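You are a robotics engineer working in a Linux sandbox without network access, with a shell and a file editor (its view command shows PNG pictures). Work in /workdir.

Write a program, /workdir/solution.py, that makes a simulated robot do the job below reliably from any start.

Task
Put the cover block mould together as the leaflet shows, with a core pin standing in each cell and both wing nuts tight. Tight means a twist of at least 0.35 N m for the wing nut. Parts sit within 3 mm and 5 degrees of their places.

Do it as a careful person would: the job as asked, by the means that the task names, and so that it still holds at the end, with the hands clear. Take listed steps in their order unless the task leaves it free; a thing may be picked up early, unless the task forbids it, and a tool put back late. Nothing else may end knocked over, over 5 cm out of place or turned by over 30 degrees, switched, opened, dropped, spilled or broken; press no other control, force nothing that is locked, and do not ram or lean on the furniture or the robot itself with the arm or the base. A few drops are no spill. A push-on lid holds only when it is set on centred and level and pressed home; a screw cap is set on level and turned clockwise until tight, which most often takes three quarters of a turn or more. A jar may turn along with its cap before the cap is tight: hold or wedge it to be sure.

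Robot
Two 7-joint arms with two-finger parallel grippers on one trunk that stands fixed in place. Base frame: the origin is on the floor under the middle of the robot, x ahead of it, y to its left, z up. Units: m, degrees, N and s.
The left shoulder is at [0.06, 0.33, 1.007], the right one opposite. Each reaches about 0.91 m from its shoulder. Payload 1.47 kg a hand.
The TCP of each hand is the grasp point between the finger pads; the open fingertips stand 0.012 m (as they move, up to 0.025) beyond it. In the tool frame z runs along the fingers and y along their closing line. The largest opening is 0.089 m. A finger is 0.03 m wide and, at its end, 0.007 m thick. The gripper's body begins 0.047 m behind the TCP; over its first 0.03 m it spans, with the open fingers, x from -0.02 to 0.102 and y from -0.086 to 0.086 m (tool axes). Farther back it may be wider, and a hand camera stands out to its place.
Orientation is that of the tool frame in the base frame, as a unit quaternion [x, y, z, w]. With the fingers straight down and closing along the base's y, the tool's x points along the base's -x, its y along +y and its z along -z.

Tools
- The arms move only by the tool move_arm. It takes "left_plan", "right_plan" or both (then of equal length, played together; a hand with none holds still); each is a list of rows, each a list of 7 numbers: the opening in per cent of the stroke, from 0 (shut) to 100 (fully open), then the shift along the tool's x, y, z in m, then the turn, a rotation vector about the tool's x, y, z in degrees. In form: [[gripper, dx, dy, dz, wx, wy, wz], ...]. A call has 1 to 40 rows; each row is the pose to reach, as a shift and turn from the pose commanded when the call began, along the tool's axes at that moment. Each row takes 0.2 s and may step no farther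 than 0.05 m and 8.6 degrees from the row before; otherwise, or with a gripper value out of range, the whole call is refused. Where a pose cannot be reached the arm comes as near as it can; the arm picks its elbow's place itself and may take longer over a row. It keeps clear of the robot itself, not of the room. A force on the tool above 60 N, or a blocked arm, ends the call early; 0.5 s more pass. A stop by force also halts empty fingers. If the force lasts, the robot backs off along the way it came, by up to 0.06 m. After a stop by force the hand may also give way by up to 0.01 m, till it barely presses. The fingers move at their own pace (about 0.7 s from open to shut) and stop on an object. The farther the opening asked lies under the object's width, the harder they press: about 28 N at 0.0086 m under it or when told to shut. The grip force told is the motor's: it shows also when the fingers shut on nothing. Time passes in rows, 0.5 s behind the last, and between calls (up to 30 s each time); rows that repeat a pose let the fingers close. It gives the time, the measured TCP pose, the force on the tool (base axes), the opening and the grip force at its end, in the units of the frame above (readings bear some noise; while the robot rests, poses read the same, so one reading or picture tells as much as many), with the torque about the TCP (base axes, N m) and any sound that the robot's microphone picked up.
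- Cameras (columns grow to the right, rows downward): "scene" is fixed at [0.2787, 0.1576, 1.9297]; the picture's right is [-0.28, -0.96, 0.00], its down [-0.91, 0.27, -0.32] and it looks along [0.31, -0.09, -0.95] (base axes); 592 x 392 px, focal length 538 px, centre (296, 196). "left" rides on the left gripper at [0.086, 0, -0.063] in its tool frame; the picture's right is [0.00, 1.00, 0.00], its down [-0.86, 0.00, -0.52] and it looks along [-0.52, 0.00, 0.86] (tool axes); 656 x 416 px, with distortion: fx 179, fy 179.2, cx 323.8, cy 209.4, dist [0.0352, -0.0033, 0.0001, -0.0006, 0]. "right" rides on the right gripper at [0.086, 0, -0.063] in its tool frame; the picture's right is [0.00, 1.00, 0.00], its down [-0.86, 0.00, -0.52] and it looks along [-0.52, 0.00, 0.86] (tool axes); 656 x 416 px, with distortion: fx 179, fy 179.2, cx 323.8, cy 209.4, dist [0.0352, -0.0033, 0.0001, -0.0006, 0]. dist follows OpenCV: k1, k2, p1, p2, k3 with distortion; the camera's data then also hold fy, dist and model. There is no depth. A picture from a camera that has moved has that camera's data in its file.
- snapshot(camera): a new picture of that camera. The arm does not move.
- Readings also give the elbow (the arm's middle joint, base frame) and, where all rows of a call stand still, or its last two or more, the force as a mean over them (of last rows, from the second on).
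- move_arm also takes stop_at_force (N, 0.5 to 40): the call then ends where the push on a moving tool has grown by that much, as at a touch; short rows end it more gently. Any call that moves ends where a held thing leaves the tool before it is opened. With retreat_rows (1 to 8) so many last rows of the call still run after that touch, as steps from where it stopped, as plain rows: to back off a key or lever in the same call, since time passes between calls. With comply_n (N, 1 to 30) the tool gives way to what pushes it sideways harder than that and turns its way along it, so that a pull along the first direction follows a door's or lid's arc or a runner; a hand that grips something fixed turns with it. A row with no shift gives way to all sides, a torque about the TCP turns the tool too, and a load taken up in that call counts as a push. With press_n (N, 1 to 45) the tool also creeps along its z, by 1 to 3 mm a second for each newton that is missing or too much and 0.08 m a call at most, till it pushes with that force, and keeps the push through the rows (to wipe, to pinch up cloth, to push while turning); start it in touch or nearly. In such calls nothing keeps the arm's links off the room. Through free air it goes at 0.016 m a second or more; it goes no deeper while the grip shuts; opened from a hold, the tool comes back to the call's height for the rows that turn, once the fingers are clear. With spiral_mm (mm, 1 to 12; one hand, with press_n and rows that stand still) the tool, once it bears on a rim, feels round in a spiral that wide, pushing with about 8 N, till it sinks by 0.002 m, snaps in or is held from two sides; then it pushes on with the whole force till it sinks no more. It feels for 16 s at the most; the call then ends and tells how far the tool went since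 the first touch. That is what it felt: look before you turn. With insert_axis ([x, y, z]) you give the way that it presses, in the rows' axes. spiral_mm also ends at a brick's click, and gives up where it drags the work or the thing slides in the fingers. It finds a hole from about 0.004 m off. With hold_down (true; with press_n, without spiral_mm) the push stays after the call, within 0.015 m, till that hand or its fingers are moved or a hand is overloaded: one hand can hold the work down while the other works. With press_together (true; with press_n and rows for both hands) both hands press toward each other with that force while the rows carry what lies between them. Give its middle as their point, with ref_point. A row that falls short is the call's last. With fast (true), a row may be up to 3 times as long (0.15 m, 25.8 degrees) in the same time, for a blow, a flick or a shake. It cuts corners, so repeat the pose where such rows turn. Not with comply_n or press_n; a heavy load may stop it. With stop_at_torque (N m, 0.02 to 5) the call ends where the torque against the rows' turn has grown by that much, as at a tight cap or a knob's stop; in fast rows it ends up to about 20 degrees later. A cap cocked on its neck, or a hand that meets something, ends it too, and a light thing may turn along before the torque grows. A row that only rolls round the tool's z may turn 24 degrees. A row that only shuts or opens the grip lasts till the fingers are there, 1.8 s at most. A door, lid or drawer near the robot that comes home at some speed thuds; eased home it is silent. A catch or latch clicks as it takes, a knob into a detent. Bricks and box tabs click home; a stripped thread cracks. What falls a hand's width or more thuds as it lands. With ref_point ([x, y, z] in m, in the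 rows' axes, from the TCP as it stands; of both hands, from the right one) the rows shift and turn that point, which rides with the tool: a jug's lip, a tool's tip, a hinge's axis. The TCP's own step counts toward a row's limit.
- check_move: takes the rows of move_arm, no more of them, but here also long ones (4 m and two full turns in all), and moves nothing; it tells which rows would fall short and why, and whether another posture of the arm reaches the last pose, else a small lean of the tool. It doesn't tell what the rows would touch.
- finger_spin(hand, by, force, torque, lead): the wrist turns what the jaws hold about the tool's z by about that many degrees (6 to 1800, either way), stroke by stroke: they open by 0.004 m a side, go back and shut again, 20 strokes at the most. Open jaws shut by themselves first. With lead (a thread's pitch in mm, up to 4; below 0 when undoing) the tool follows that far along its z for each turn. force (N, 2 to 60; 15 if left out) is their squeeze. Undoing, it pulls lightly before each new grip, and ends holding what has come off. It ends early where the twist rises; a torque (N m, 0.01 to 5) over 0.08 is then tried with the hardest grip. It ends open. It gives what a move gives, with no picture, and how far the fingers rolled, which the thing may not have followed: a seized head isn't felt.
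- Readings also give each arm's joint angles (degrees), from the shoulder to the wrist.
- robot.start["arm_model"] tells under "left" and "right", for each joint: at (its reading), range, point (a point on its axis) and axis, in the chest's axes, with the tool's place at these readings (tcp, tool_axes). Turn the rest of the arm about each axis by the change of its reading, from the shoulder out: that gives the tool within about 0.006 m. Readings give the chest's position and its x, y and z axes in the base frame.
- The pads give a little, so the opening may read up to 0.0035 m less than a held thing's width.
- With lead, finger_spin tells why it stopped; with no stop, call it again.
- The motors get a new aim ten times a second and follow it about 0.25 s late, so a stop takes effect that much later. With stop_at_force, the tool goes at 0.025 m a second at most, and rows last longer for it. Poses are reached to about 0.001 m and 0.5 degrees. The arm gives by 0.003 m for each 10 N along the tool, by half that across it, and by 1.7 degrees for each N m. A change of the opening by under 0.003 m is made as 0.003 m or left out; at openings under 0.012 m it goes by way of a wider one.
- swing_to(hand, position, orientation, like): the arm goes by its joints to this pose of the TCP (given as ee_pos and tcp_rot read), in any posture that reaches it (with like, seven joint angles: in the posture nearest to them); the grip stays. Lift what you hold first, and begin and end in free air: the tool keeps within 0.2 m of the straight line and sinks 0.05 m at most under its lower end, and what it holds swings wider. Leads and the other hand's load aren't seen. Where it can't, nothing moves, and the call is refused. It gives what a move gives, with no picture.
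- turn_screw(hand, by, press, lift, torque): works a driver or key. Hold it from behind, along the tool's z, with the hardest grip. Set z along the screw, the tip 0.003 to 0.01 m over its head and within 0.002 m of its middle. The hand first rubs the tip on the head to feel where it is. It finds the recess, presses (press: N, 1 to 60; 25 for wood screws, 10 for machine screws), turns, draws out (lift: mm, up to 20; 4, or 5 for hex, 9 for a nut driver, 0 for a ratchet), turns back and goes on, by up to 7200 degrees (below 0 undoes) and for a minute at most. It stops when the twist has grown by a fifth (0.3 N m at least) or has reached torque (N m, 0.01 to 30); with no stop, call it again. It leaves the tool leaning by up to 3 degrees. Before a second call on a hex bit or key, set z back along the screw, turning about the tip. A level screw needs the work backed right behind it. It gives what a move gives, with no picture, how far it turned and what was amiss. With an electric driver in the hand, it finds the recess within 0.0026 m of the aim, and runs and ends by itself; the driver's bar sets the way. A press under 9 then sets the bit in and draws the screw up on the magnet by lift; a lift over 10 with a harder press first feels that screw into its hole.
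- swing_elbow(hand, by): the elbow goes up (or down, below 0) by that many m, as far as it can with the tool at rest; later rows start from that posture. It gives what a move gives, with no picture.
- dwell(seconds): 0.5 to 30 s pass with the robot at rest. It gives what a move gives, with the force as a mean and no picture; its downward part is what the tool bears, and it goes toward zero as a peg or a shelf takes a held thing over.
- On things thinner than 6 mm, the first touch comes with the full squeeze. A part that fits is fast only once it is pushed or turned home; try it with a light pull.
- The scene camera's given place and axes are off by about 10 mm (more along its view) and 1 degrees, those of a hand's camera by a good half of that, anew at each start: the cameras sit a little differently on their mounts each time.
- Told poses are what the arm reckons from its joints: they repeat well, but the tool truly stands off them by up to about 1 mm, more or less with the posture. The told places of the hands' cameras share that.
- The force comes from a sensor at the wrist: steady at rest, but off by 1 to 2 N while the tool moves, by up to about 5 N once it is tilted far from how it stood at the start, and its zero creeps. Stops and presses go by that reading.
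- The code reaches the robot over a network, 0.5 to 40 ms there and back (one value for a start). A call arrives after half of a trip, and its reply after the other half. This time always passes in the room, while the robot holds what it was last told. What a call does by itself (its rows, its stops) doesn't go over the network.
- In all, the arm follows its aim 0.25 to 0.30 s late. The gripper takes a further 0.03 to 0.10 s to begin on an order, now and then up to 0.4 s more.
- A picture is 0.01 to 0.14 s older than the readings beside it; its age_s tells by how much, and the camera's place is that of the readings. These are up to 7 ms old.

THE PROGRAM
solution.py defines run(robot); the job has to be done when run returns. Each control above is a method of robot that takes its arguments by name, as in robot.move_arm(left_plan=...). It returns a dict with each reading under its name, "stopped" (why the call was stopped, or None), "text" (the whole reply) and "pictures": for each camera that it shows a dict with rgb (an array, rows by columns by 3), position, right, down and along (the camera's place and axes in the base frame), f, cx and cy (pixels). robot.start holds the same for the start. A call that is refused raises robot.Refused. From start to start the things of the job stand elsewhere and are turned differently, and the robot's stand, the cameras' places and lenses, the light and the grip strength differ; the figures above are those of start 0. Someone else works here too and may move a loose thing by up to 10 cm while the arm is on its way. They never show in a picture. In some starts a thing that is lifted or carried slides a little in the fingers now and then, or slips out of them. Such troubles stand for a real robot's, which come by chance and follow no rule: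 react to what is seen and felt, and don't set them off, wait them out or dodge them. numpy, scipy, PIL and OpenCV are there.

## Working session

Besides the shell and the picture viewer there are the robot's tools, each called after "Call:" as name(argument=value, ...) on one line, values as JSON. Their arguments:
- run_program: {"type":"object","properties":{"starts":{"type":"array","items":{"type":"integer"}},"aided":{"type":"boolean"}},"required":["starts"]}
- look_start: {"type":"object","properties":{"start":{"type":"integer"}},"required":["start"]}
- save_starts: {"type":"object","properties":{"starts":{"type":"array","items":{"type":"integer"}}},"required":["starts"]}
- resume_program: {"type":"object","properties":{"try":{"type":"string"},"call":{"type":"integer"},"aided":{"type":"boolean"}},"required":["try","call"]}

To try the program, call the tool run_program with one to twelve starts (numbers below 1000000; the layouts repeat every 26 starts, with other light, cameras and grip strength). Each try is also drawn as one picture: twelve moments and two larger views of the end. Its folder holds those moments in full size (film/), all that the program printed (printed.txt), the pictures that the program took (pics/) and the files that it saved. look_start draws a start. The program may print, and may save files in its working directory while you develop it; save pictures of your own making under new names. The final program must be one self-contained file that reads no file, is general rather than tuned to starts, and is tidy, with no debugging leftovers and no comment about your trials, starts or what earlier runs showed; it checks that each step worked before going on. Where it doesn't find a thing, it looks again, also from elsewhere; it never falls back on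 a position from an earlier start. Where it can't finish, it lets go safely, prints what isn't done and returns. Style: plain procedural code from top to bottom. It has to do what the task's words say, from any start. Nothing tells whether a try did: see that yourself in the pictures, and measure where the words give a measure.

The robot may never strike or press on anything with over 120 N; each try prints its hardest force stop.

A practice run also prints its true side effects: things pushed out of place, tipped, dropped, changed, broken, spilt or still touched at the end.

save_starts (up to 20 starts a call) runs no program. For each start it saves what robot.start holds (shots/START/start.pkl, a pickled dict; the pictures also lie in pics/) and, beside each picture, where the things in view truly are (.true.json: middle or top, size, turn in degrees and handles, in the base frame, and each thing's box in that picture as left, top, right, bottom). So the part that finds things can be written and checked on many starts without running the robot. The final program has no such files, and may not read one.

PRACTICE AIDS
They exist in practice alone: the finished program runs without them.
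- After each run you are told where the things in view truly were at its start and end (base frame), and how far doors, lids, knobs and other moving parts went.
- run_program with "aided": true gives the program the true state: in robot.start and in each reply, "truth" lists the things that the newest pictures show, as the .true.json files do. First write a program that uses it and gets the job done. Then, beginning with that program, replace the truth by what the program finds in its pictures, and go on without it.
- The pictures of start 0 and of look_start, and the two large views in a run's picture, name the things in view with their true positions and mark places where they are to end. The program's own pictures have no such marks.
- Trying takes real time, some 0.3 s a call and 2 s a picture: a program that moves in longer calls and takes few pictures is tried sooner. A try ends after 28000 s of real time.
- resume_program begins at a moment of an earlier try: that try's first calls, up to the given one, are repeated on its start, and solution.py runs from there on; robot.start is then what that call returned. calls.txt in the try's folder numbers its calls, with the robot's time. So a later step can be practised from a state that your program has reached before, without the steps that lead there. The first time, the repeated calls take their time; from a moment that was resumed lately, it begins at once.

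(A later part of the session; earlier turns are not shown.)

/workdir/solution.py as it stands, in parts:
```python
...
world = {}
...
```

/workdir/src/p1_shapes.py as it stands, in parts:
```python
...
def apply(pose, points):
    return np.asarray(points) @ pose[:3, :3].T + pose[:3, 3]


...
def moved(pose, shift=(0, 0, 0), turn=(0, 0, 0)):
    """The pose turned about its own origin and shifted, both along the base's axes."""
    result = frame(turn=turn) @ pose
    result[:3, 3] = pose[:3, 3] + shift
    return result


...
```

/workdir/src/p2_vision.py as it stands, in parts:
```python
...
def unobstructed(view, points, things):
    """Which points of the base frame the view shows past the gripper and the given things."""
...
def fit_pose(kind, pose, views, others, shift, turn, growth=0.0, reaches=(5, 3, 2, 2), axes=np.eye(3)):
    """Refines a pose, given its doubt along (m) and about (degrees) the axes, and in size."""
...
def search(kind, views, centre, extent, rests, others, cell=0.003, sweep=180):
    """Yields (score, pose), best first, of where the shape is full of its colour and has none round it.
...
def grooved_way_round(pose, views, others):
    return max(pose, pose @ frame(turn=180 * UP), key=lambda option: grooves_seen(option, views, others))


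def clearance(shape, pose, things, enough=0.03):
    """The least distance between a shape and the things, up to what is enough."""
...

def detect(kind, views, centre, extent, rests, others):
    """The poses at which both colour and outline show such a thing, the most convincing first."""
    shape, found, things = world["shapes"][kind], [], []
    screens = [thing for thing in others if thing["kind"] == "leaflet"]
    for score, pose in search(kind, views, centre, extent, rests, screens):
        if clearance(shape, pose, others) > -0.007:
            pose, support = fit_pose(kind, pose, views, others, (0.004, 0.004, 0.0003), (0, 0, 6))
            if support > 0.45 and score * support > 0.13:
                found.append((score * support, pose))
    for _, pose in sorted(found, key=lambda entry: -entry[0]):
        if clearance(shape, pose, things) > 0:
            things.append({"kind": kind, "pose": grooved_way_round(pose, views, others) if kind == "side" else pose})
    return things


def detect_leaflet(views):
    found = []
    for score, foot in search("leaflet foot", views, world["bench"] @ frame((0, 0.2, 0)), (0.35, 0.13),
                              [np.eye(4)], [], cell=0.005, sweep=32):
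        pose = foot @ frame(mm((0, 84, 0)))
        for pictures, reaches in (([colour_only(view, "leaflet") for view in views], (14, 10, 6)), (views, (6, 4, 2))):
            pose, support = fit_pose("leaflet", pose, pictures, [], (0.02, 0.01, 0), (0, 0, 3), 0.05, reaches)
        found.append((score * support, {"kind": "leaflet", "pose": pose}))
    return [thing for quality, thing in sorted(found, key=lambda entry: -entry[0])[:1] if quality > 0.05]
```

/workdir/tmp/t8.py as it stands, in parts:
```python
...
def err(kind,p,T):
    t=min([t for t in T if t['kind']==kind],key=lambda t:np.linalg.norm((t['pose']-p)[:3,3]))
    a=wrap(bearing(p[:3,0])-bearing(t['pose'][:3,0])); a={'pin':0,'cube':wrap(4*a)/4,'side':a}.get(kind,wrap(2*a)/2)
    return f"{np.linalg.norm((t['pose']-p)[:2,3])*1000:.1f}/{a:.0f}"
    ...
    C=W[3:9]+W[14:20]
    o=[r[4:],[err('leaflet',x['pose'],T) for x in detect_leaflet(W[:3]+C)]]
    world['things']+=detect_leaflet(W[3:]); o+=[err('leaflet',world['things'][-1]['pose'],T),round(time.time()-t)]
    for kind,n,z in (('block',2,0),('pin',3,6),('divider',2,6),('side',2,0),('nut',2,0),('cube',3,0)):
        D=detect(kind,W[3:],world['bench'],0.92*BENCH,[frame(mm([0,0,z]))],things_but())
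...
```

```bash
cd /workdir && python3 - <<'E'
s=open('src/p2_vision.py').read()
a=s.index("def detect(kind"); b=s.index("def detect_leaflet")
s=s[:a]+'''def best_views(views, point, count=8):
    showing = [view for view in views if unobstructed(view, point[None], [])[0]]
    return sorted(showing, key=lambda view: np.linalg.norm(view["told"][:3, 3] - point))[:count]


def detect(kind, views, centre, extent, rests, others):
    """The things of a kind that both colour and outline show, the most convincing first."""
    shape, found, things = world["shapes"][kind], [], []
    screens = [thing for thing in others if thing["kind"] == "leaflet"]
    for score, rough in search(kind, views, centre, extent, rests, screens):
        if score < 0.15 or clearance(shape, rough, others) < -0.007:
            continue
        near = best_views(views, apply(rough, shape["middle"]))
        for shift in ((0, 0, 0), (0.007, 0, 0), (-0.007, 0, 0), (0, 0.007, 0), (0, -0.007, 0)):
            pose, support = fit_pose(kind, moved(rough, shift), near, others, (0.004, 0.004, 0.0003), (0, 0, 6))
            if support > (0.3 if kind == "pin" else 0.48) and score * support > 0.15:
                found.append((score * support ** 2, pose))
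            if support > 0.6:
                break
    for _, pose in sorted(found, key=lambda entry: -entry[0]):
        if clearance(shape, pose, things) > 0:
            things.append({"kind": kind, "pose": grooved_way_round(pose, views, others) if kind == "side" else pose})
    return things


'''+s[b:]
open('src/p2_vision.py','w').write(s)
s=open('tmp/t8.py').read()
s=s.replace("(('block',2,0),('pin',3,6),('divider',2,6),('side',2,0),('nut',2,0),('cube',3,0))","(('block',2,0),('side',2,0),('nut',2,0),('pin',3,6),('divider',2,6),('cube',3,0))").replace("[err('leaflet',x['pose'],T) for x in detect_leaflet(W[:3]+C)]","")
open('tmp/t8.py','w').write(s)
E
export OMP_NUM_THREADS=1; python3 tmp/t8.py 0 > tmp/o0.txt 2>&1 & python3 tmp/t8.py 1 > tmp/o1.txt 2>&1; wait; cat tmp/o0.txt tmp/o1.txt | sed 's/([-0-9, ]*)//g; s#/-\?0##g'
```

```text
start0 5.8/1 4 block 0.4 1.2 side 0.9 0.9 341.4/-70    nut 1.2/1 1.4/-1 pin 0.4 0.2 0.5 divider 0.6 0.9 cube 29
start20 2.0 2 block 0.7 0.7 side 0.3 1.1   nut 0.4 0.5/-1 pin 0.7 0.6 0.4 divider 0.8 1.0/-1 cube 1.1 1.6 0.8 25
start10 5.6 2 block 1.2 1.2 side 1.7 0.2   nut 1.8/1 1.6/-1 pin 1.9 1.5 0.9 divider 339.8 0.9 1.8 421.4/2 cube 7.4/2 24
start12 2.1 2 block 1.2 1.9/-1 side 2.0 1.8/-1 365.6/-172    nut 1.2 0.6/2 pin 0.8 1.7 1.4 divider 0.7/-1 1.2 314.0/-10 cube 3.6 2.2 23
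start3 3.5 2 block 0.5 0.8 side 0.3 0.4   nut 0.5 0.2 pin 0.5 0.8 0.4 divider 0.2/-1 0.4 cube 1.8/-1 25
start5 2.4 2 block 0.4 2.5 side 0.4 0.6 294.7/-81    nut 0.4/1 0.9 pin 1.6 1.8 1.1 divider 1.0/-1 cube 26
start7 4.1 2 block 1.4 2.5 side 1.0 0.3   nut 0.8 1.2/1 pin 0.7 0.7 3.0 divider 0.1/1 cube 2.8/2 2.8/2 2.6/-1 27
start9 3.5 2 block 0.5 0.4 side 0.1/-1 0.7   nut 0.3 0.4/-1 pin 0.1 0.7 0.2 divider 0.2 0.6/-1 cube 22
start16 2.0 2 block 0.5 0.0/-1 side 0.7 0.2   nut 1.0 1.1 pin 1.2 1.7 1.5 divider 0.7 0.9 454.0/35 cube 2.3 25
start1 2.9 2 block 0.8/-1 1.0 side 0.9 0.8   nut 1.3/1 0.9/-1 pin 1.2 1.7 0.3 divider 1.1 0.7/-1 cube 5.2/5 24
start11 2.7 4 block 0.4 0.4 side 0.4 0.1   nut 0.8 0.8/-1 pin 1.1 0.4 0.2 divider 0.6 1.0 cube 0.4/1 0.7/1 1.2 24
start2 4.9 2 block 1.6 0.9 side 1.3 1.2/-1 229.6/-101    nut 0.7/1 1.6/3 pin 0.7 1.0 0.5 divider 0.4 0.4/1 cube 22
start4 3.8 1 block 0.5 0.7 side 0.6 0.3   nut 0.9 0.3 pin 0.4 0.3 1.3 divider 0.8 338.4/1 0.1/-1 cube 25
start6 4.9 4 block 0.5 0.7 side 1.2  nut 1.7/1 1.2/1 pin 0.8 0.4 0.7 divider 0.9 1.2 cube 1.4 0.6/1 1.4/-1 27
start8 3.3 2 block 1.4 0.5 side 0.9 1.2   nut 0.5/1 1.6 pin 0.8 0.3 0.7 divider 1.0/1 0.8/1 cube 0.7/1 1.2 25
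```

```bash
cd /workdir && ls && ls src dev tmp runs && cat src/p1_shapes.py
```

```text
dev
pics
runs
shots
solution.py
src
start0
tmp
dev:
collect.py
geo0.py
hook.py
lib0.py
load.py
mech1.py
mont.py
off.py
pk.py
sw.py

runs:
004_start0
005_start13
005_start25
006_start25
007_start25
008_start25
010_start0
010_start16
011_start0
012_start0
012_start16
012_start20
013_start1
013_start10
013_start11
013_start12
013_start2
013_start3
013_start4
013_start5
013_start6
013_start7
013_start8
013_start9

src:
p1_shapes.py
p2_vision.py
p3_motion.py

tmp:
a.png
b.png
c.png
cal.pkl
cal2.pkl
col.pkl
m0.png
m1.png
mont.py
o0.png
o0.txt
o1.png
o1.txt
s0.png
t1.py
t2.py
t3.py
t4.py
t5.py
t6.py
t7.py
t8.py
truth.txt
"""Puts the cover block mould together: sides, dividers, end blocks, wing nuts, core pins.

Things are found by colour and outline in the hand cameras, which are first calibrated on the
mould's base plate. Poses are 4 x 4 matrices in the base frame, in metres and degrees.
"""
from functools import cache

import cv2
import numpy as np
from scipy.optimize import linear_sum_assignment
from scipy.spatial import ConvexHull
from scipy.spatial.transform import Rotation

HANDS = ("left", "right")
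UP = np.array([0.0, 0.0, 1.0])

# The robot.
SHOULDER = {"left": np.array([0.06, 0.33, 1.007]), "right": np.array([0.06, -0.33, 1.007])}
UPPER_ARM, FOREARM = 0.2977, 0.3512
WRIST_BEHIND, WRIST_ASIDE = 0.247, 0.076
STRETCH_RANGE = (0.25, 0.638)
ROLL_LIMIT = 160.0
STROKE = 0.0887
CAMERA_AT = np.array([0.086, 0.0, -0.063])
CLEAR_SIGHT = np.array([-0.34, 0.0, 0.94])

# The mould's proportions in millimetres; its true size is measured.
PLATE_THICKNESS = 16.0
CELL_PITCH = 56.0
STUD_X, STUD_HEIGHT = 103.0, 62.0
THREAD_PITCH = 1.5
RACK_FLOOR = 6.0
BLOCK_HEIGHT = 49.6
PIN_DEPTH = 12.0

# Half the length and width of the bench top round the plate. Walls stand behind it and to its right.
BENCH = np.array([0.60, 0.42])

# What is known so far: the robot's last reply, the calibration, the shapes and the things.
world = {}


# ---------------------------------------------------------------- poses

def frame(position=(0, 0, 0), turn=(0, 0, 0)):
    pose = np.eye(4)
    pose[:3, :3] = cv2.Rodrigues(np.radians(np.asarray(turn, float)))[0]
    pose[:3, 3] = position
    return pose


def apply(pose, points):
    return np.asarray(points) @ pose[:3, :3].T + pose[:3, 3]


def inverse(pose):
    return np.linalg.inv(pose)


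def turn_of(pose):
    return Rotation.from_matrix(pose[:3, :3]).as_rotvec(degrees=True)


def moved(pose, shift=(0, 0, 0), turn=(0, 0, 0)):
    """The pose turned about its own origin and shifted, both along the base's axes."""
    result = frame(turn=turn) @ pose
    result[:3, 3] = pose[:3, 3] + shift
    return result


def raised(pose, height):
    return moved(pose, height * UP)


def enlarged(growth):
    return np.diag([1 + growth, 1 + growth, 1 + growth, 1])


def bearing(vector):
    return np.degrees(np.arctan2(vector[1], vector[0]))


def angle_between(a, b):
    return np.degrees(np.arctan2(np.linalg.norm(np.cross(a, b)), np.dot(a, b)))


def wrap(angle):
    return (angle + 180.0) % 360.0 - 180.0


def unit(vectors):
    return vectors / np.maximum(np.linalg.norm(vectors, axis=-1, keepdims=True), 1e-12)


def mm(length):
    """A length of the mould's proportions at its measured size, in metres."""
    return np.asarray(length, float) * 0.001 * world["scale"]


# ---------------------------------------------------------------- shapes

def box(x0, x1, y0, y1, z0, z1):
    return np.array([[x, y, z] for x in (x0, x1) for y in (y0, y1) for z in (z0, z1)], float)


def ring(x, y, z, radius, corners=16):
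    angle = np.arange(corners) * 2 * np.pi / corners
    return np.column_stack([x + radius * np.cos(angle), y + radius * np.sin(angle), np.full(corners, z)])


def lathe(x, y, profile):
    return np.vstack([ring(x, y, z, radius) for radius, z in profile])


def mirrored(half_thickness, outline):
    """A solid that is symmetric in x and y, from one half of its outline in (y, z)."""
    return np.array([[x, side * y, z] for x in (-half_thickness, half_thickness)
                     for side in (-1, 1) for y, z in outline], float)


def hull_planes(corners):
    planes = ConvexHull(corners).equations
    return planes[np.unique(planes.round(5), axis=0, return_index=True)[1]]


def make_shape(solids, marks=(), spacing=0.003):
    """A shape of convex solids, with points along their edges and along outlines on top faces.

    Each row of "edges" holds a point, the edge's direction and the normals of its two faces.
    """
    planes = [hull_planes(solid) for solid in solids]
    lines = [(a, b, UP, UP) for mark in marks for a, b in zip(mark, np.roll(mark, 1, axis=0))]
    for solid in solids:
        hull = ConvexHull(solid)
        normals = hull.equations[:, :3]
        for face, neighbours in enumerate(hull.neighbors):
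            for opposite, other in enumerate(neighbours):
                if other > face and normals[face] @ normals[other] < 0.9999:
                    a, b = solid[np.delete(hull.simplices[face], opposite)]
                    lines.append((a, b, normals[face], normals[other]))
    edges = []
    for a, b, first, second in lines:
        count = max(1, round(np.linalg.norm(b - a) / spacing))
        edges += [(a + (b - a) * (k + 0.5) / count, unit(b - a), first, second) for k in range(count)]
    edges = np.array(edges)
    buried = np.zeros(len(edges), bool)
    for face, other in ((2, 3), (3, 2)):
        beside = edges[:, 0] + 0.0003 * edges[:, face] - 0.0001 * edges[:, other]
        for plane in planes:
            buried |= (beside @ plane[:, :3].T + plane[:, 3]).max(axis=1) < 0
    corners = np.vstack(solids)
    return {"solids": solids, "planes": planes, "edges": edges[~buried], "corners": corners,
            "points": np.vstack([corners, edges[:, 0]]), "half": np.ptp(corners, axis=0) / 2,
            "middle": (corners.min(axis=0) + corners.max(axis=0)) / 2,
            "radius": np.linalg.norm(np.ptp(corners, axis=0)) / 2}


def build_shapes():
    """Each thing stands upright on the origin of its frame; the plate's origin is in its top."""
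    wing = [(9, 1.5), (13, 2), (23, 9), (25.4, 15), (25.4, 19), (22.5, 25), (16, 25), (9, 11.5)]
    slab = box(-150, 150, -70, 70, -PLATE_THICKNESS, 0)
    designs = {
        "slab": ([slab], [], 8),
        "plate": ([slab] + [lathe(x, 0, [(5, 0), (5, STUD_HEIGHT)]) for x in (-STUD_X, STUD_X)]
                  + [lathe(x, y, [(4, 0), (4, 11)]) for x in (-CELL_PITCH, CELL_PITCH) for y in (-38, 38)],
                  [[(-55, -67, 0), (55, -67, 0), (55, -53, 0), (-55, -53, 0)]], 6),
        "side": ([box(-125, 125, -11, 7, 0, 40)]
                 + [box(a, b, 7, 11, 0, 40) for a, b in ((-125, -32), (-24, 24), (32, 125))],
                 [ring(x, -2, 40, 5.5) for x in (-CELL_PITCH, CELL_PITCH)], 4),
        "divider": ([mirrored(3, [(25.5, 0), (28.4, 3), (28.4, 40)]),
                     mirrored(3, [(13, 40), (13, 57), (10, 60)])], [], 2),
        "block": ([mirrored(22, [(20.5, 0), (24.5, 4), (24.5, 39.5)]), box(-22, 22, -46, 46, 39.5, 49.6)],
                  [ring(0, 0, 49.6, 6.2)], 3),
        "nut": ([lathe(0, 0, [(10.9, 0), (9, 11.5)])]
                + [[(side * x, y, z) for x, z in wing for y in (-2.1, 2.1)] for side in (-1, 1)],
                [ring(0, 0, 11.5, 5)], 2),
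        "pin": ([lathe(0, 0, [(2.8, 0), (4, 2), (4, 56)]), lathe(0, 0, [(9, 56), (9, 74.5), (7.5, 76)])], [], 3),
        "divider rack": ([box(a, b, -35, 35, 0, 20) for a, b in ((-46, -29), (-21, 21), (29, 46))], [], 10),
        "pin rack": ([box(-72, 72, -18, 18, 0, 28)], [], 10),
        "cube": ([box(-25, 25, -25, 25, 0, 40)], [], 10),
        "leaflet foot": ([box(-210, 210, -12, 12, 0, 4)], [], 50),
        "leaflet": ([[(x, y, z) for x in (-210, 210) for y, z in ((-96, 0), (45, 265), (96, 0))]], [], 10),
    }
    world["shapes"] = {kind: make_shape([mm(s) for s in solids], [mm(m) for m in marks], 0.001 * spacing)
                       for kind, (solids, marks, spacing) in designs.items()}
    right, back = BENCH + 0.04
    world["shapes"]["walls"] = make_shape([box(right, 1, -1, 1, 0, 1), box(-1, 1, back, 1, 0, 1)], spacing=1)


def distance_to(shape, points):
    """How far points lie outside a shape; negative within it."""
    return np.min([(points @ planes[:, :3].T + planes[:, 3]).max(axis=-1) for planes in shape["planes"]], axis=0)


def fingertip(gap):
    """How far the fingertips stand beyond the TCP; they swing on links as they close."""
    return np.sqrt(0.055 ** 2 - (gap / 2 - 0.0089) ** 2) - 0.030


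def gripper_solids(gap):
    """Fingers, knuckles, links and palm in the tool frame."""
    pad, tip = gap / 2, fingertip(gap)
    finger = [box(-0.015, 0.015, pad, pad + 0.007, tip - 0.018, tip),
              box(-0.016, 0.016, pad, pad + 0.012, tip - 0.042, tip - 0.018),
              np.vstack([box(-0.016, 0.016, pad, pad + 0.020, tip - 0.045, tip - 0.038),
                         box(-0.008, 0.008, pad, pad + 0.036, tip - 0.070, tip - 0.052),
                         box(-0.008, 0.008, 0.012, 0.060 + 0.6 * pad, -0.085, -0.070),
                         box(-0.018, 0.018, 0.011, 0.030, -0.085, -0.070)])]
    return finger + [solid * [1, -1, 1] for solid in finger] + [box(-0.022, 0.022, -0.045, 0.045, -0.085, -0.047)]


@cache
def hand_shape(gap_mm):
    """The gripper with its body, the wrist and the camera on its stalk."""
    body = lathe(0, 0, [(0.034, -0.07), (0.045, -0.12), (0.055, -0.30)])
    camera = box(0.068, 0.104, -0.018, 0.018, -0.082, -0.045)
    stalk = np.vstack([camera, box(0.03, 0.05, -0.01, 0.01, -0.17, -0.14)])
    return make_shape(gripper_solids(0.001 * gap_mm) + [body, stalk], spacing=0.008)
```

```bash
cd /workdir && cat src/p2_vision.py
```

```text
# ---------------------------------------------------------------- cameras

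def make_view(picture, hand, reply):
    axes = np.column_stack([picture["right"], picture["down"], picture["along"]])
    rgb = picture["rgb"].astype(np.float32)
    opponent = np.array([[0.33, 0.33, 0.33], [0.9, -0.9, 0.0], [0.5, 0.5, -1.0]], np.float32)
    view = {"hand": hand, "size": np.array(rgb.shape[1::-1]),
            "told": frame(picture["position"], Rotation.from_matrix(axes).as_rotvec(degrees=True)),
            "focal": np.array([picture["f"], picture.get("fy", picture["f"])]),
            "centre": np.array([picture["cx"], picture["cy"]]) - 0.5,
            "dist": picture.get("dist", np.zeros(5)),
            "contrast": cv2.GaussianBlur(rgb, (0, 0), 0.6) @ opponent.T,
            "log": np.log(cv2.GaussianBlur(rgb, (0, 0), 0.6) + 6.0), "gripper": []}
    if hand in HANDS:
        view["gripper"] = [apply(tool_pose(hand, reply), solid)
                           for solid in gripper_solids(reply[hand + "_finger_gap"])]
    return view


def look(hand):
    return make_view(world["robot"].snapshot(camera=hand)["pictures"][hand], hand, world["reply"])


def camera_pose(view):
    return view["told"] @ world["mount"][view["hand"]]


def project(view, points):
    """Pixels of points that are given in the camera's frame."""
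    flat = points[..., :2] / np.maximum(points[..., 2:], 1e-3)
    x, y = flat[..., 0], flat[..., 1]
    k1, k2, p1, p2 = view["dist"][:4]
    r2 = np.minimum(x * x + y * y, 7.0)
    radial = 1 + k1 * r2 + k2 * r2 * r2 + 2 * np.clip(p1 * y + p2 * x, -0.01, 0.01)
    return np.stack([x * radial + p2 * r2, y * radial + p1 * r2], axis=-1) * view["focal"] + view["centre"]


def pixels_of(view, points):
    return project(view, apply(inverse(camera_pose(view)), points))


def in_picture(view, pixels, border=3):
    return ((pixels >= border) & (pixels <= view["size"] - 1 - border)).all(axis=-1)


def sample(image, pixels):
    count = pixels.size // 2
    rows = np.resize(np.clip(pixels, -9, 9999).astype(np.float32), (count // 256 + 1, 256, 2))
    values = cv2.remap(image, rows, None, cv2.INTER_LINEAR).reshape(-1, *image.shape[2:])
    return values[:count].reshape(pixels.shape[:-1] + image.shape[2:])


def hidden(points, eye, solids):
    """Which points the convex solids, given by their planes, hide from the eye."""
    result = np.zeros(len(points), bool)
    for planes in solids:
        at_point = points @ planes[:, :3].T + planes[:, 3] + 1e-5
        change = at_point - (planes[:, :3] @ eye + planes[:, 3])
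        crossing = at_point / np.where(change == 0, 1e-12, change)
        enter = np.where(change >= 0, crossing, 0).max(axis=1)
        leave = np.where(change < 0, crossing, 1).min(axis=1)
        result |= np.maximum(enter, 0) < np.minimum(leave, 1)
    return result


def unobstructed(view, points, things):
    """Which points of the base frame the view shows past the gripper and the given things."""
    eye = camera_pose(view)[:3, 3]
    covered = np.zeros(view["size"][::-1], np.uint8)
    for solid in view["gripper"]:
        outline = cv2.convexHull(np.int32(pixels_of(view, solid).round()))
        cv2.polylines(cv2.fillConvexPoly(covered, outline, 255), [outline], True, 255, 3)
    pixels = pixels_of(view, points)
    clear = in_picture(view, pixels) & (sample(covered, pixels) == 0)
    rays = unit(points - eye)
    for thing in things:
        shape, back = world["shapes"][thing["kind"]], inverse(thing["pose"])
        near = clear & (np.linalg.norm(np.cross(rays, middle_of(thing) - eye), axis=1) < shape["radius"])
        clear[near] = ~hidden(apply(back, points[near]), apply(back, eye), shape["planes"])
    return clear


def middle_of(thing):
    return apply(thing["pose"], world["shapes"][thing["kind"]]["middle"])


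def things_but(*excluded):
    return [thing for thing in world["things"]
            if thing["pose"] is not None and not any(thing is other for other in excluded)]


# ---------------------------------------------------------------- fitting outlines

def match_edges(view, shape, in_camera, others, reach):
    """Looks up to reach pixels across each visible edge of the shape for an edge in the picture."""
    points, along, first, second = shape["edges"].transpose(1, 0, 2)
    eye = inverse(in_camera)[:3, 3]
    sight = unit(eye - points)
    facing = np.sort([(first * sight).sum(axis=1), (second * sight).sum(axis=1)], axis=0)
    bend = (first * second).sum(axis=1)
    outline = (facing[0] <= 0) & (facing[1] > 0)
    keep = outline | ((facing[0] > 0.25) & ((bend < 0.5) | (bend > 0.99999)))
    keep[keep] = ~hidden(points[keep], eye, shape["planes"])
    keep[keep] = unobstructed(view, apply(camera_pose(view) @ in_camera, points[keep]), others)
    if keep.sum() < 4:
        return None
    points = points[keep]
    pixels = project(view, apply(in_camera, points))
    tangent = unit(project(view, apply(in_camera, points + 1e-4 * along[keep])) - pixels)
    normal = tangent[:, ::-1] * [1, -1]
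    steps = np.arange(-reach - 1.5, reach + 1.6, 0.5)
    across = pixels[:, None] + steps[:, None] * normal[:, None]
    profile = np.mean([sample(view["contrast"], across + k * tangent[:, None]) for k in (-1, 0, 1)], axis=0)
    slope = np.linalg.norm(profile[:, 3:] - profile[:, :-3], axis=2)
    inside = in_picture(view, across, 1)
    slope *= inside[:, 3:] & inside[:, :-3]
    before, here, after = slope[:, :-2], slope[:, 1:-1], slope[:, 2:]
    offsets = steps[1:-4] + 0.75
    merit = np.sqrt(here) * np.exp(-0.7 * (offsets / reach) ** 2) * ((here >= before) & (here > after))
    best = np.arange(len(points)), merit.argmax(axis=1)
    curve = np.minimum(before[best] - 2 * here[best] + after[best], -1e-6)
    offset = offsets[best[1]] + np.clip(0.25 * (before[best] - after[best]) / curve, -0.25, 0.25)
    strength = here[best] * (merit[best] > 0)
    return {"view": view, "points": points, "normal": normal, "target": pixels + offset[:, None] * normal,
            "weight": strength ** 2 / (strength ** 2 + 6.0 ** 2), "outline": outline[keep]}


def fit_edges(kind, views, place, spread, others, reaches):
    """Adjusts parameters until the shape's edges lie on those of the pictures.

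    place(parameters, view) is the shape's pose in that camera, and spread is how far each
    parameter is expected to lie from zero. Also returns the share of the outline that was found.
    """
    spread = np.asarray(spread, float)
    x = np.zeros(len(spread))
    for reach in reaches:
        matches = [match_edges(view, world["shapes"][kind], place(x * spread, view), others, reach)
                   for view in views]
        matches = [match for match in matches if match]
        if not matches:
            return x * spread, 0.0
        strength = np.concatenate([match["weight"] for match in matches])
        error = edge_errors(matches, place, x * spread)
        slopes = np.column_stack([(edge_errors(matches, place, (x + 0.01 * step) * spread) - error) / 0.01
                                  for step in np.eye(len(x))])
        change = np.zeros(len(x))
        for tolerance in np.array([1.0, 0.6, 0.4, 0.25, 0.25, 0.25]) * reach:
            weight = strength / (1 + ((error + slopes @ change) / tolerance) ** 2) / reach
            weighted = slopes.T * weight
            change = np.linalg.solve(weighted @ slopes + np.eye(len(x)), -weighted @ error - x)
        x += change
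    outline = np.concatenate([match["outline"] for match in matches])
    found = (np.abs(error + slopes @ change) < 0.9) & (strength > 0.4)
    return x * spread, (found & outline).sum() / max(outline.sum(), 12)


def edge_errors(matches, place, parameters):
    return np.concatenate([((project(m["view"], apply(place(parameters, m["view"]), m["points"])) - m["target"])
                            * m["normal"]).sum(axis=1) for m in matches])


def fit_pose(kind, pose, views, others, shift, turn, growth=0.0, reaches=(5, 3, 2, 2), axes=np.eye(3)):
    """Refines a pose, given its doubt along (m) and about (degrees) the axes, and in size."""
    middle = frame(world["shapes"][kind]["middle"])
    centred, back = pose @ middle, inverse(middle)

    def adjusted(x):
        return moved(centred, axes @ x[:3], axes @ x[3:6]) @ back @ enlarged(x[6])

    x, support = fit_edges(kind, views, lambda x, view: inverse(camera_pose(view)) @ adjusted(x),
                           [*shift, *turn, growth], others, reaches)
    return adjusted(x), support


def calibrate(kind, views, reaches):
    """Fits the plate's pose and size together with how the hand cameras sit on their mounts."""
    plate = world["plate"]

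    def mount(x, hand):
        return world["mount"][hand] @ frame(*x[5:].reshape(2, 2, 3)[HANDS.index(hand)])

    def place(x, view):
        return inverse(view["told"] @ mount(x, view["hand"])) @ moved(plate["pose"], x[:3], x[3] * UP) @ enlarged(x[4])

    spread = [0.02, 0.02, 0.02, 4.0, 0.06] + 2 * [0.005, 0.005, 0.005, 0.6, 0.6, 0.6]
    x, support = fit_edges(kind, views, place, spread, things_but(plate), reaches)
    world["mount"].update({hand: mount(x, hand) for hand in HANDS})
    world["scale"] *= 1 + x[4]
    build_shapes()
    set_plate(moved(plate["pose"], x[:3], x[3] * UP))
    return support


def set_plate(pose):
    world["plate"]["pose"] = pose
    world["bench"] = raised(pose, -mm(PLATE_THICKNESS))


# ---------------------------------------------------------------- searching by colour

def grid(extent, cell, height=0.0):
    x, y = (cell * np.arange(-round(half / cell), round(half / cell) + 1) for half in extent)
    return np.stack(np.broadcast_arrays(x, y[:, None], height), axis=-1)


def ramp(values, low, high):
    return np.clip((values - low) / (high - low), 0, 1)


def likeness(view, kind):
    """How much each pixel has the colour of the kind, judged against the bench's wood."""
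    if "wood" not in view:
        points = apply(world["bench"], grid(0.9 * BENCH, 0.015, 0.001)).reshape(-1, 3)
        points = points[unobstructed(view, points, things_but())]
        points = points[np.argsort(np.linalg.norm(points - view["told"][:3, 3], axis=1))[:1200]]
        colours = sample(view["log"], pixels_of(view, points)) if len(points) > 30 else view["log"][100]
        warm = np.argsort(colours[:, 0] - colours[:, 2])[len(colours) // 3:]
        view["wood"] = np.median(colours[warm], axis=0)
    r, g, b = (view["log"] - view["wood"]).transpose(2, 0, 1)
    light = (r + g + b) / 3
    green = ramp(g - r + 0.6 * (g - b), 0.15, 0.27) * ramp(g - r, 0.1, 0.2) * ramp(g - b, -0.42, -0.3)
    blue = ramp(b - r, 0.6, 0.9) * ramp(b - g, 0.25, 0.4)
    red = ramp(r - g - 0.3 * (g - b), 0.25, 0.5)
    brass = ramp(g - b, 0.18, 0.45) * ramp(r - g, -0.1, 0.0) * (1 - red)
    plain = (1 - green) * (1 - blue)
    grey = plain * ramp(b - r, 0.08, 0.26) * ramp(light, -1.1, -0.6)
    dark = plain * ramp(b - r, -0.15, 0.1) * ramp(-light, 0.4, 0.8)
    return {"slab": green, "block": blue, "pin": red, "nut": brass, "side": grey, "cube": grey,
            "divider": dark, "leaflet": grey, "leaflet foot": grey * ramp(light, -0.6, 0.2)}[kind]


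def plate_outline(view):
    """The view with nothing in it but the filled outline of its largest green patch."""
    mask = cv2.morphologyEx(np.uint8(likeness(view, "slab") > 0.5), cv2.MORPH_OPEN, np.ones((3, 3)))
    patches = cv2.findContours(mask, cv2.RETR_EXTERNAL, cv2.CHAIN_APPROX_SIMPLE)[0]
    filled = np.zeros_like(view["contrast"])
    if patches:
        cv2.fillConvexPoly(filled, cv2.convexHull(max(patches, key=cv2.contourArea)), (100, 0, 0))
    return dict(view, contrast=cv2.GaussianBlur(filled, (0, 0), 1.0))


def colour_only(view, kind):
    """The view with nothing in it but the kind's colour, and without print or other fine detail."""
    image = cv2.morphologyEx(likeness(view, kind), cv2.MORPH_CLOSE, np.ones((5, 5)))
    return dict(view, contrast=cv2.merge([60 * cv2.GaussianBlur(image, (0, 0), 1.0)] * 3))


def likeness_at(views, images, points, others):
    """What the views that show the points say of their colour; near and steep views count most."""
    flat = points.reshape(-1, 3)
    total, weights = np.zeros(len(flat)), np.full(len(flat), 0.05)
    for view, image in zip(views, images):
        seen = np.linalg.norm(flat - view["told"][:3, 3], axis=1) < 0.004 * view["focal"][0]
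        seen[seen] = unobstructed(view, flat[seen], others)
        rays = flat[seen] - view["told"][:3, 3]
        weight = view["focal"][0] / 179 * np.abs(rays[:, 2]) / np.linalg.norm(rays, axis=1) ** 3
        total[seen] += weight * sample(image, pixels_of(view, flat[seen]))
        weights[seen] += weight
    return np.float32(total / weights).reshape(points.shape[:-1])


def search(kind, views, centre, extent, rests, others, cell=0.003, sweep=180):
    """Yields (score, pose), best first, of where the shape is full of its colour and has none round it.

    The rests are the ways in which it may stand on the centre's frame; headings up to sweep are tried.
    """
    shape = world["shapes"][kind]
    images = [likeness(view, kind) for view in views]
    places = grid(extent, cell)
    best, choice, poses = np.zeros(places.shape[:2]), np.zeros(places.shape[:2], int), []
    for rest in rests:
        corners = apply(rest, shape["corners"])
        radius = np.linalg.norm(corners[:, :2], axis=1).max()
        heights = corners[:, 2].min() + np.ptp(corners[:, 2]) * np.array([0.3, 0.8, 0.97])
        layers = [likeness_at(views, images, apply(centre, places + z * UP), others) for z in heights]
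        window = np.array([grid([radius + 4 * cell] * 2, cell, z) for z in heights])
        for heading in np.arange(-sweep, sweep, np.clip(round(140 * cell / radius), 4, 15)):
            pose = frame(turn=heading * UP) @ rest
            outside = distance_to(shape, apply(inverse(pose), window)) / cell
            inner, outer = ramp(-outside, -0.3, 0.1), (outside > 0.5) & (outside < 4)
            kernels = np.float32(inner / inner.sum() - outer / outer.sum())
            score = sum(cv2.filter2D(layer, -1, kernel, borderType=cv2.BORDER_REPLICATE)
                        for layer, kernel in zip(layers, kernels))
            choice[score > best] = len(poses)
            best = np.maximum(best, score)
            poses.append(pose)
    peaks = np.argwhere((best == cv2.dilate(best, np.ones((7, 7)))) & (best > 0.08))
    for row, column in sorted(peaks, key=lambda peak: -best[tuple(peak)])[:15]:
        yield best[row, column], centre @ frame(places[row, column]) @ poses[choice[row, column]]


def grooves_seen(pose, views, others):
    """How plainly a side's grooves and bores show dark where this pose has them."""
    hollows = [(28, 11, z) for z in range(8, 36, 4)] + 2 * [(28, 9, 40), (56, -5, 40)]
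    hollows = np.vstack([hollows, np.multiply(hollows, [-1, 1, 1])])
    points = mm([hollows, hollows + [10, 0, 0], hollows - [10, 0, 0]])
    total = 0.0
    for view in views:
        sight = apply(inverse(pose), view["told"][:3, 3]) - points[0]
        facing = np.where(hollows[:, 2] == 40, sight[:, 2], sight[:, 1]) / np.linalg.norm(sight, axis=1) ** 2
        hollow, *flanks = sample(view["log"], pixels_of(view, apply(pose, points))).mean(axis=-1)
        darker = np.clip(np.minimum(*flanks) - hollow, -0.1, 0.4) - 0.1
        total += (darker * np.maximum(facing - 0.7, 0))[unobstructed(view, apply(pose, points[0]), others)].sum()
    return total


def grooved_way_round(pose, views, others):
    return max(pose, pose @ frame(turn=180 * UP), key=lambda option: grooves_seen(option, views, others))


def clearance(shape, pose, things, enough=0.03):
    """The least distance between a shape and the things, up to what is enough."""
    least = enough
    for thing in things:
        other = world["shapes"].get(thing["kind"]) or hand_shape(round(1000 * STROKE))
        relative = inverse(thing["pose"]) @ pose
        for a, b, between in ((shape, other, relative), (other, shape, inverse(relative))):
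            if np.linalg.norm(apply(between, a["middle"]) - b["middle"]) < a["radius"] + b["radius"] + enough:
                points = apply(between, a["points"])
                points = points[(np.abs(points - b["middle"]) < b["half"] + max(least, 0)).all(axis=1)]
                least = distance_to(b, points).min(initial=least)
    return least


def best_views(views, point, count=8):
    showing = [view for view in views if unobstructed(view, point[None], [])[0]]
    return sorted(showing, key=lambda view: np.linalg.norm(view["told"][:3, 3] - point))[:count]


def detect(kind, views, centre, extent, rests, others):
    """The things of a kind that both colour and outline show, the most convincing first."""
    shape, found, things = world["shapes"][kind], [], []
    screens = [thing for thing in others if thing["kind"] == "leaflet"]
    for score, rough in search(kind, views, centre, extent, rests, screens):
        if score < 0.15 or clearance(shape, rough, others) < -0.007:
            continue
        near = best_views(views, apply(rough, shape["middle"]))
        for shift in ((0, 0, 0), (0.007, 0, 0), (-0.007, 0, 0), (0, 0.007, 0), (0, -0.007, 0)):
            pose, support = fit_pose(kind, moved(rough, shift), near, others, (0.004, 0.004, 0.0003), (0, 0, 6))
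            if support > (0.3 if kind == "pin" else 0.48) and score * support > 0.15:
                found.append((score * support ** 2, pose))
            if support > 0.6:
                break
    for _, pose in sorted(found, key=lambda entry: -entry[0]):
        if clearance(shape, pose, things) > 0:
            things.append({"kind": kind, "pose": grooved_way_round(pose, views, others) if kind == "side" else pose})
    return things


def detect_leaflet(views):
    found = []
    for score, foot in search("leaflet foot", views, world["bench"] @ frame((0, 0.2, 0)), (0.35, 0.13),
                              [np.eye(4)], [], cell=0.005, sweep=32):
        pose = foot @ frame(mm((0, 84, 0)))
        for pictures, reaches in (([colour_only(view, "leaflet") for view in views], (14, 10, 6)), (views, (6, 4, 2))):
            pose, support = fit_pose("leaflet", pose, pictures, [], (0.02, 0.01, 0), (0, 0, 3), 0.05, reaches)
        found.append((score * support, {"kind": "leaflet", "pose": pose}))
    return [thing for quality, thing in sorted(found, key=lambda entry: -entry[0])[:1] if quality > 0.05]
```

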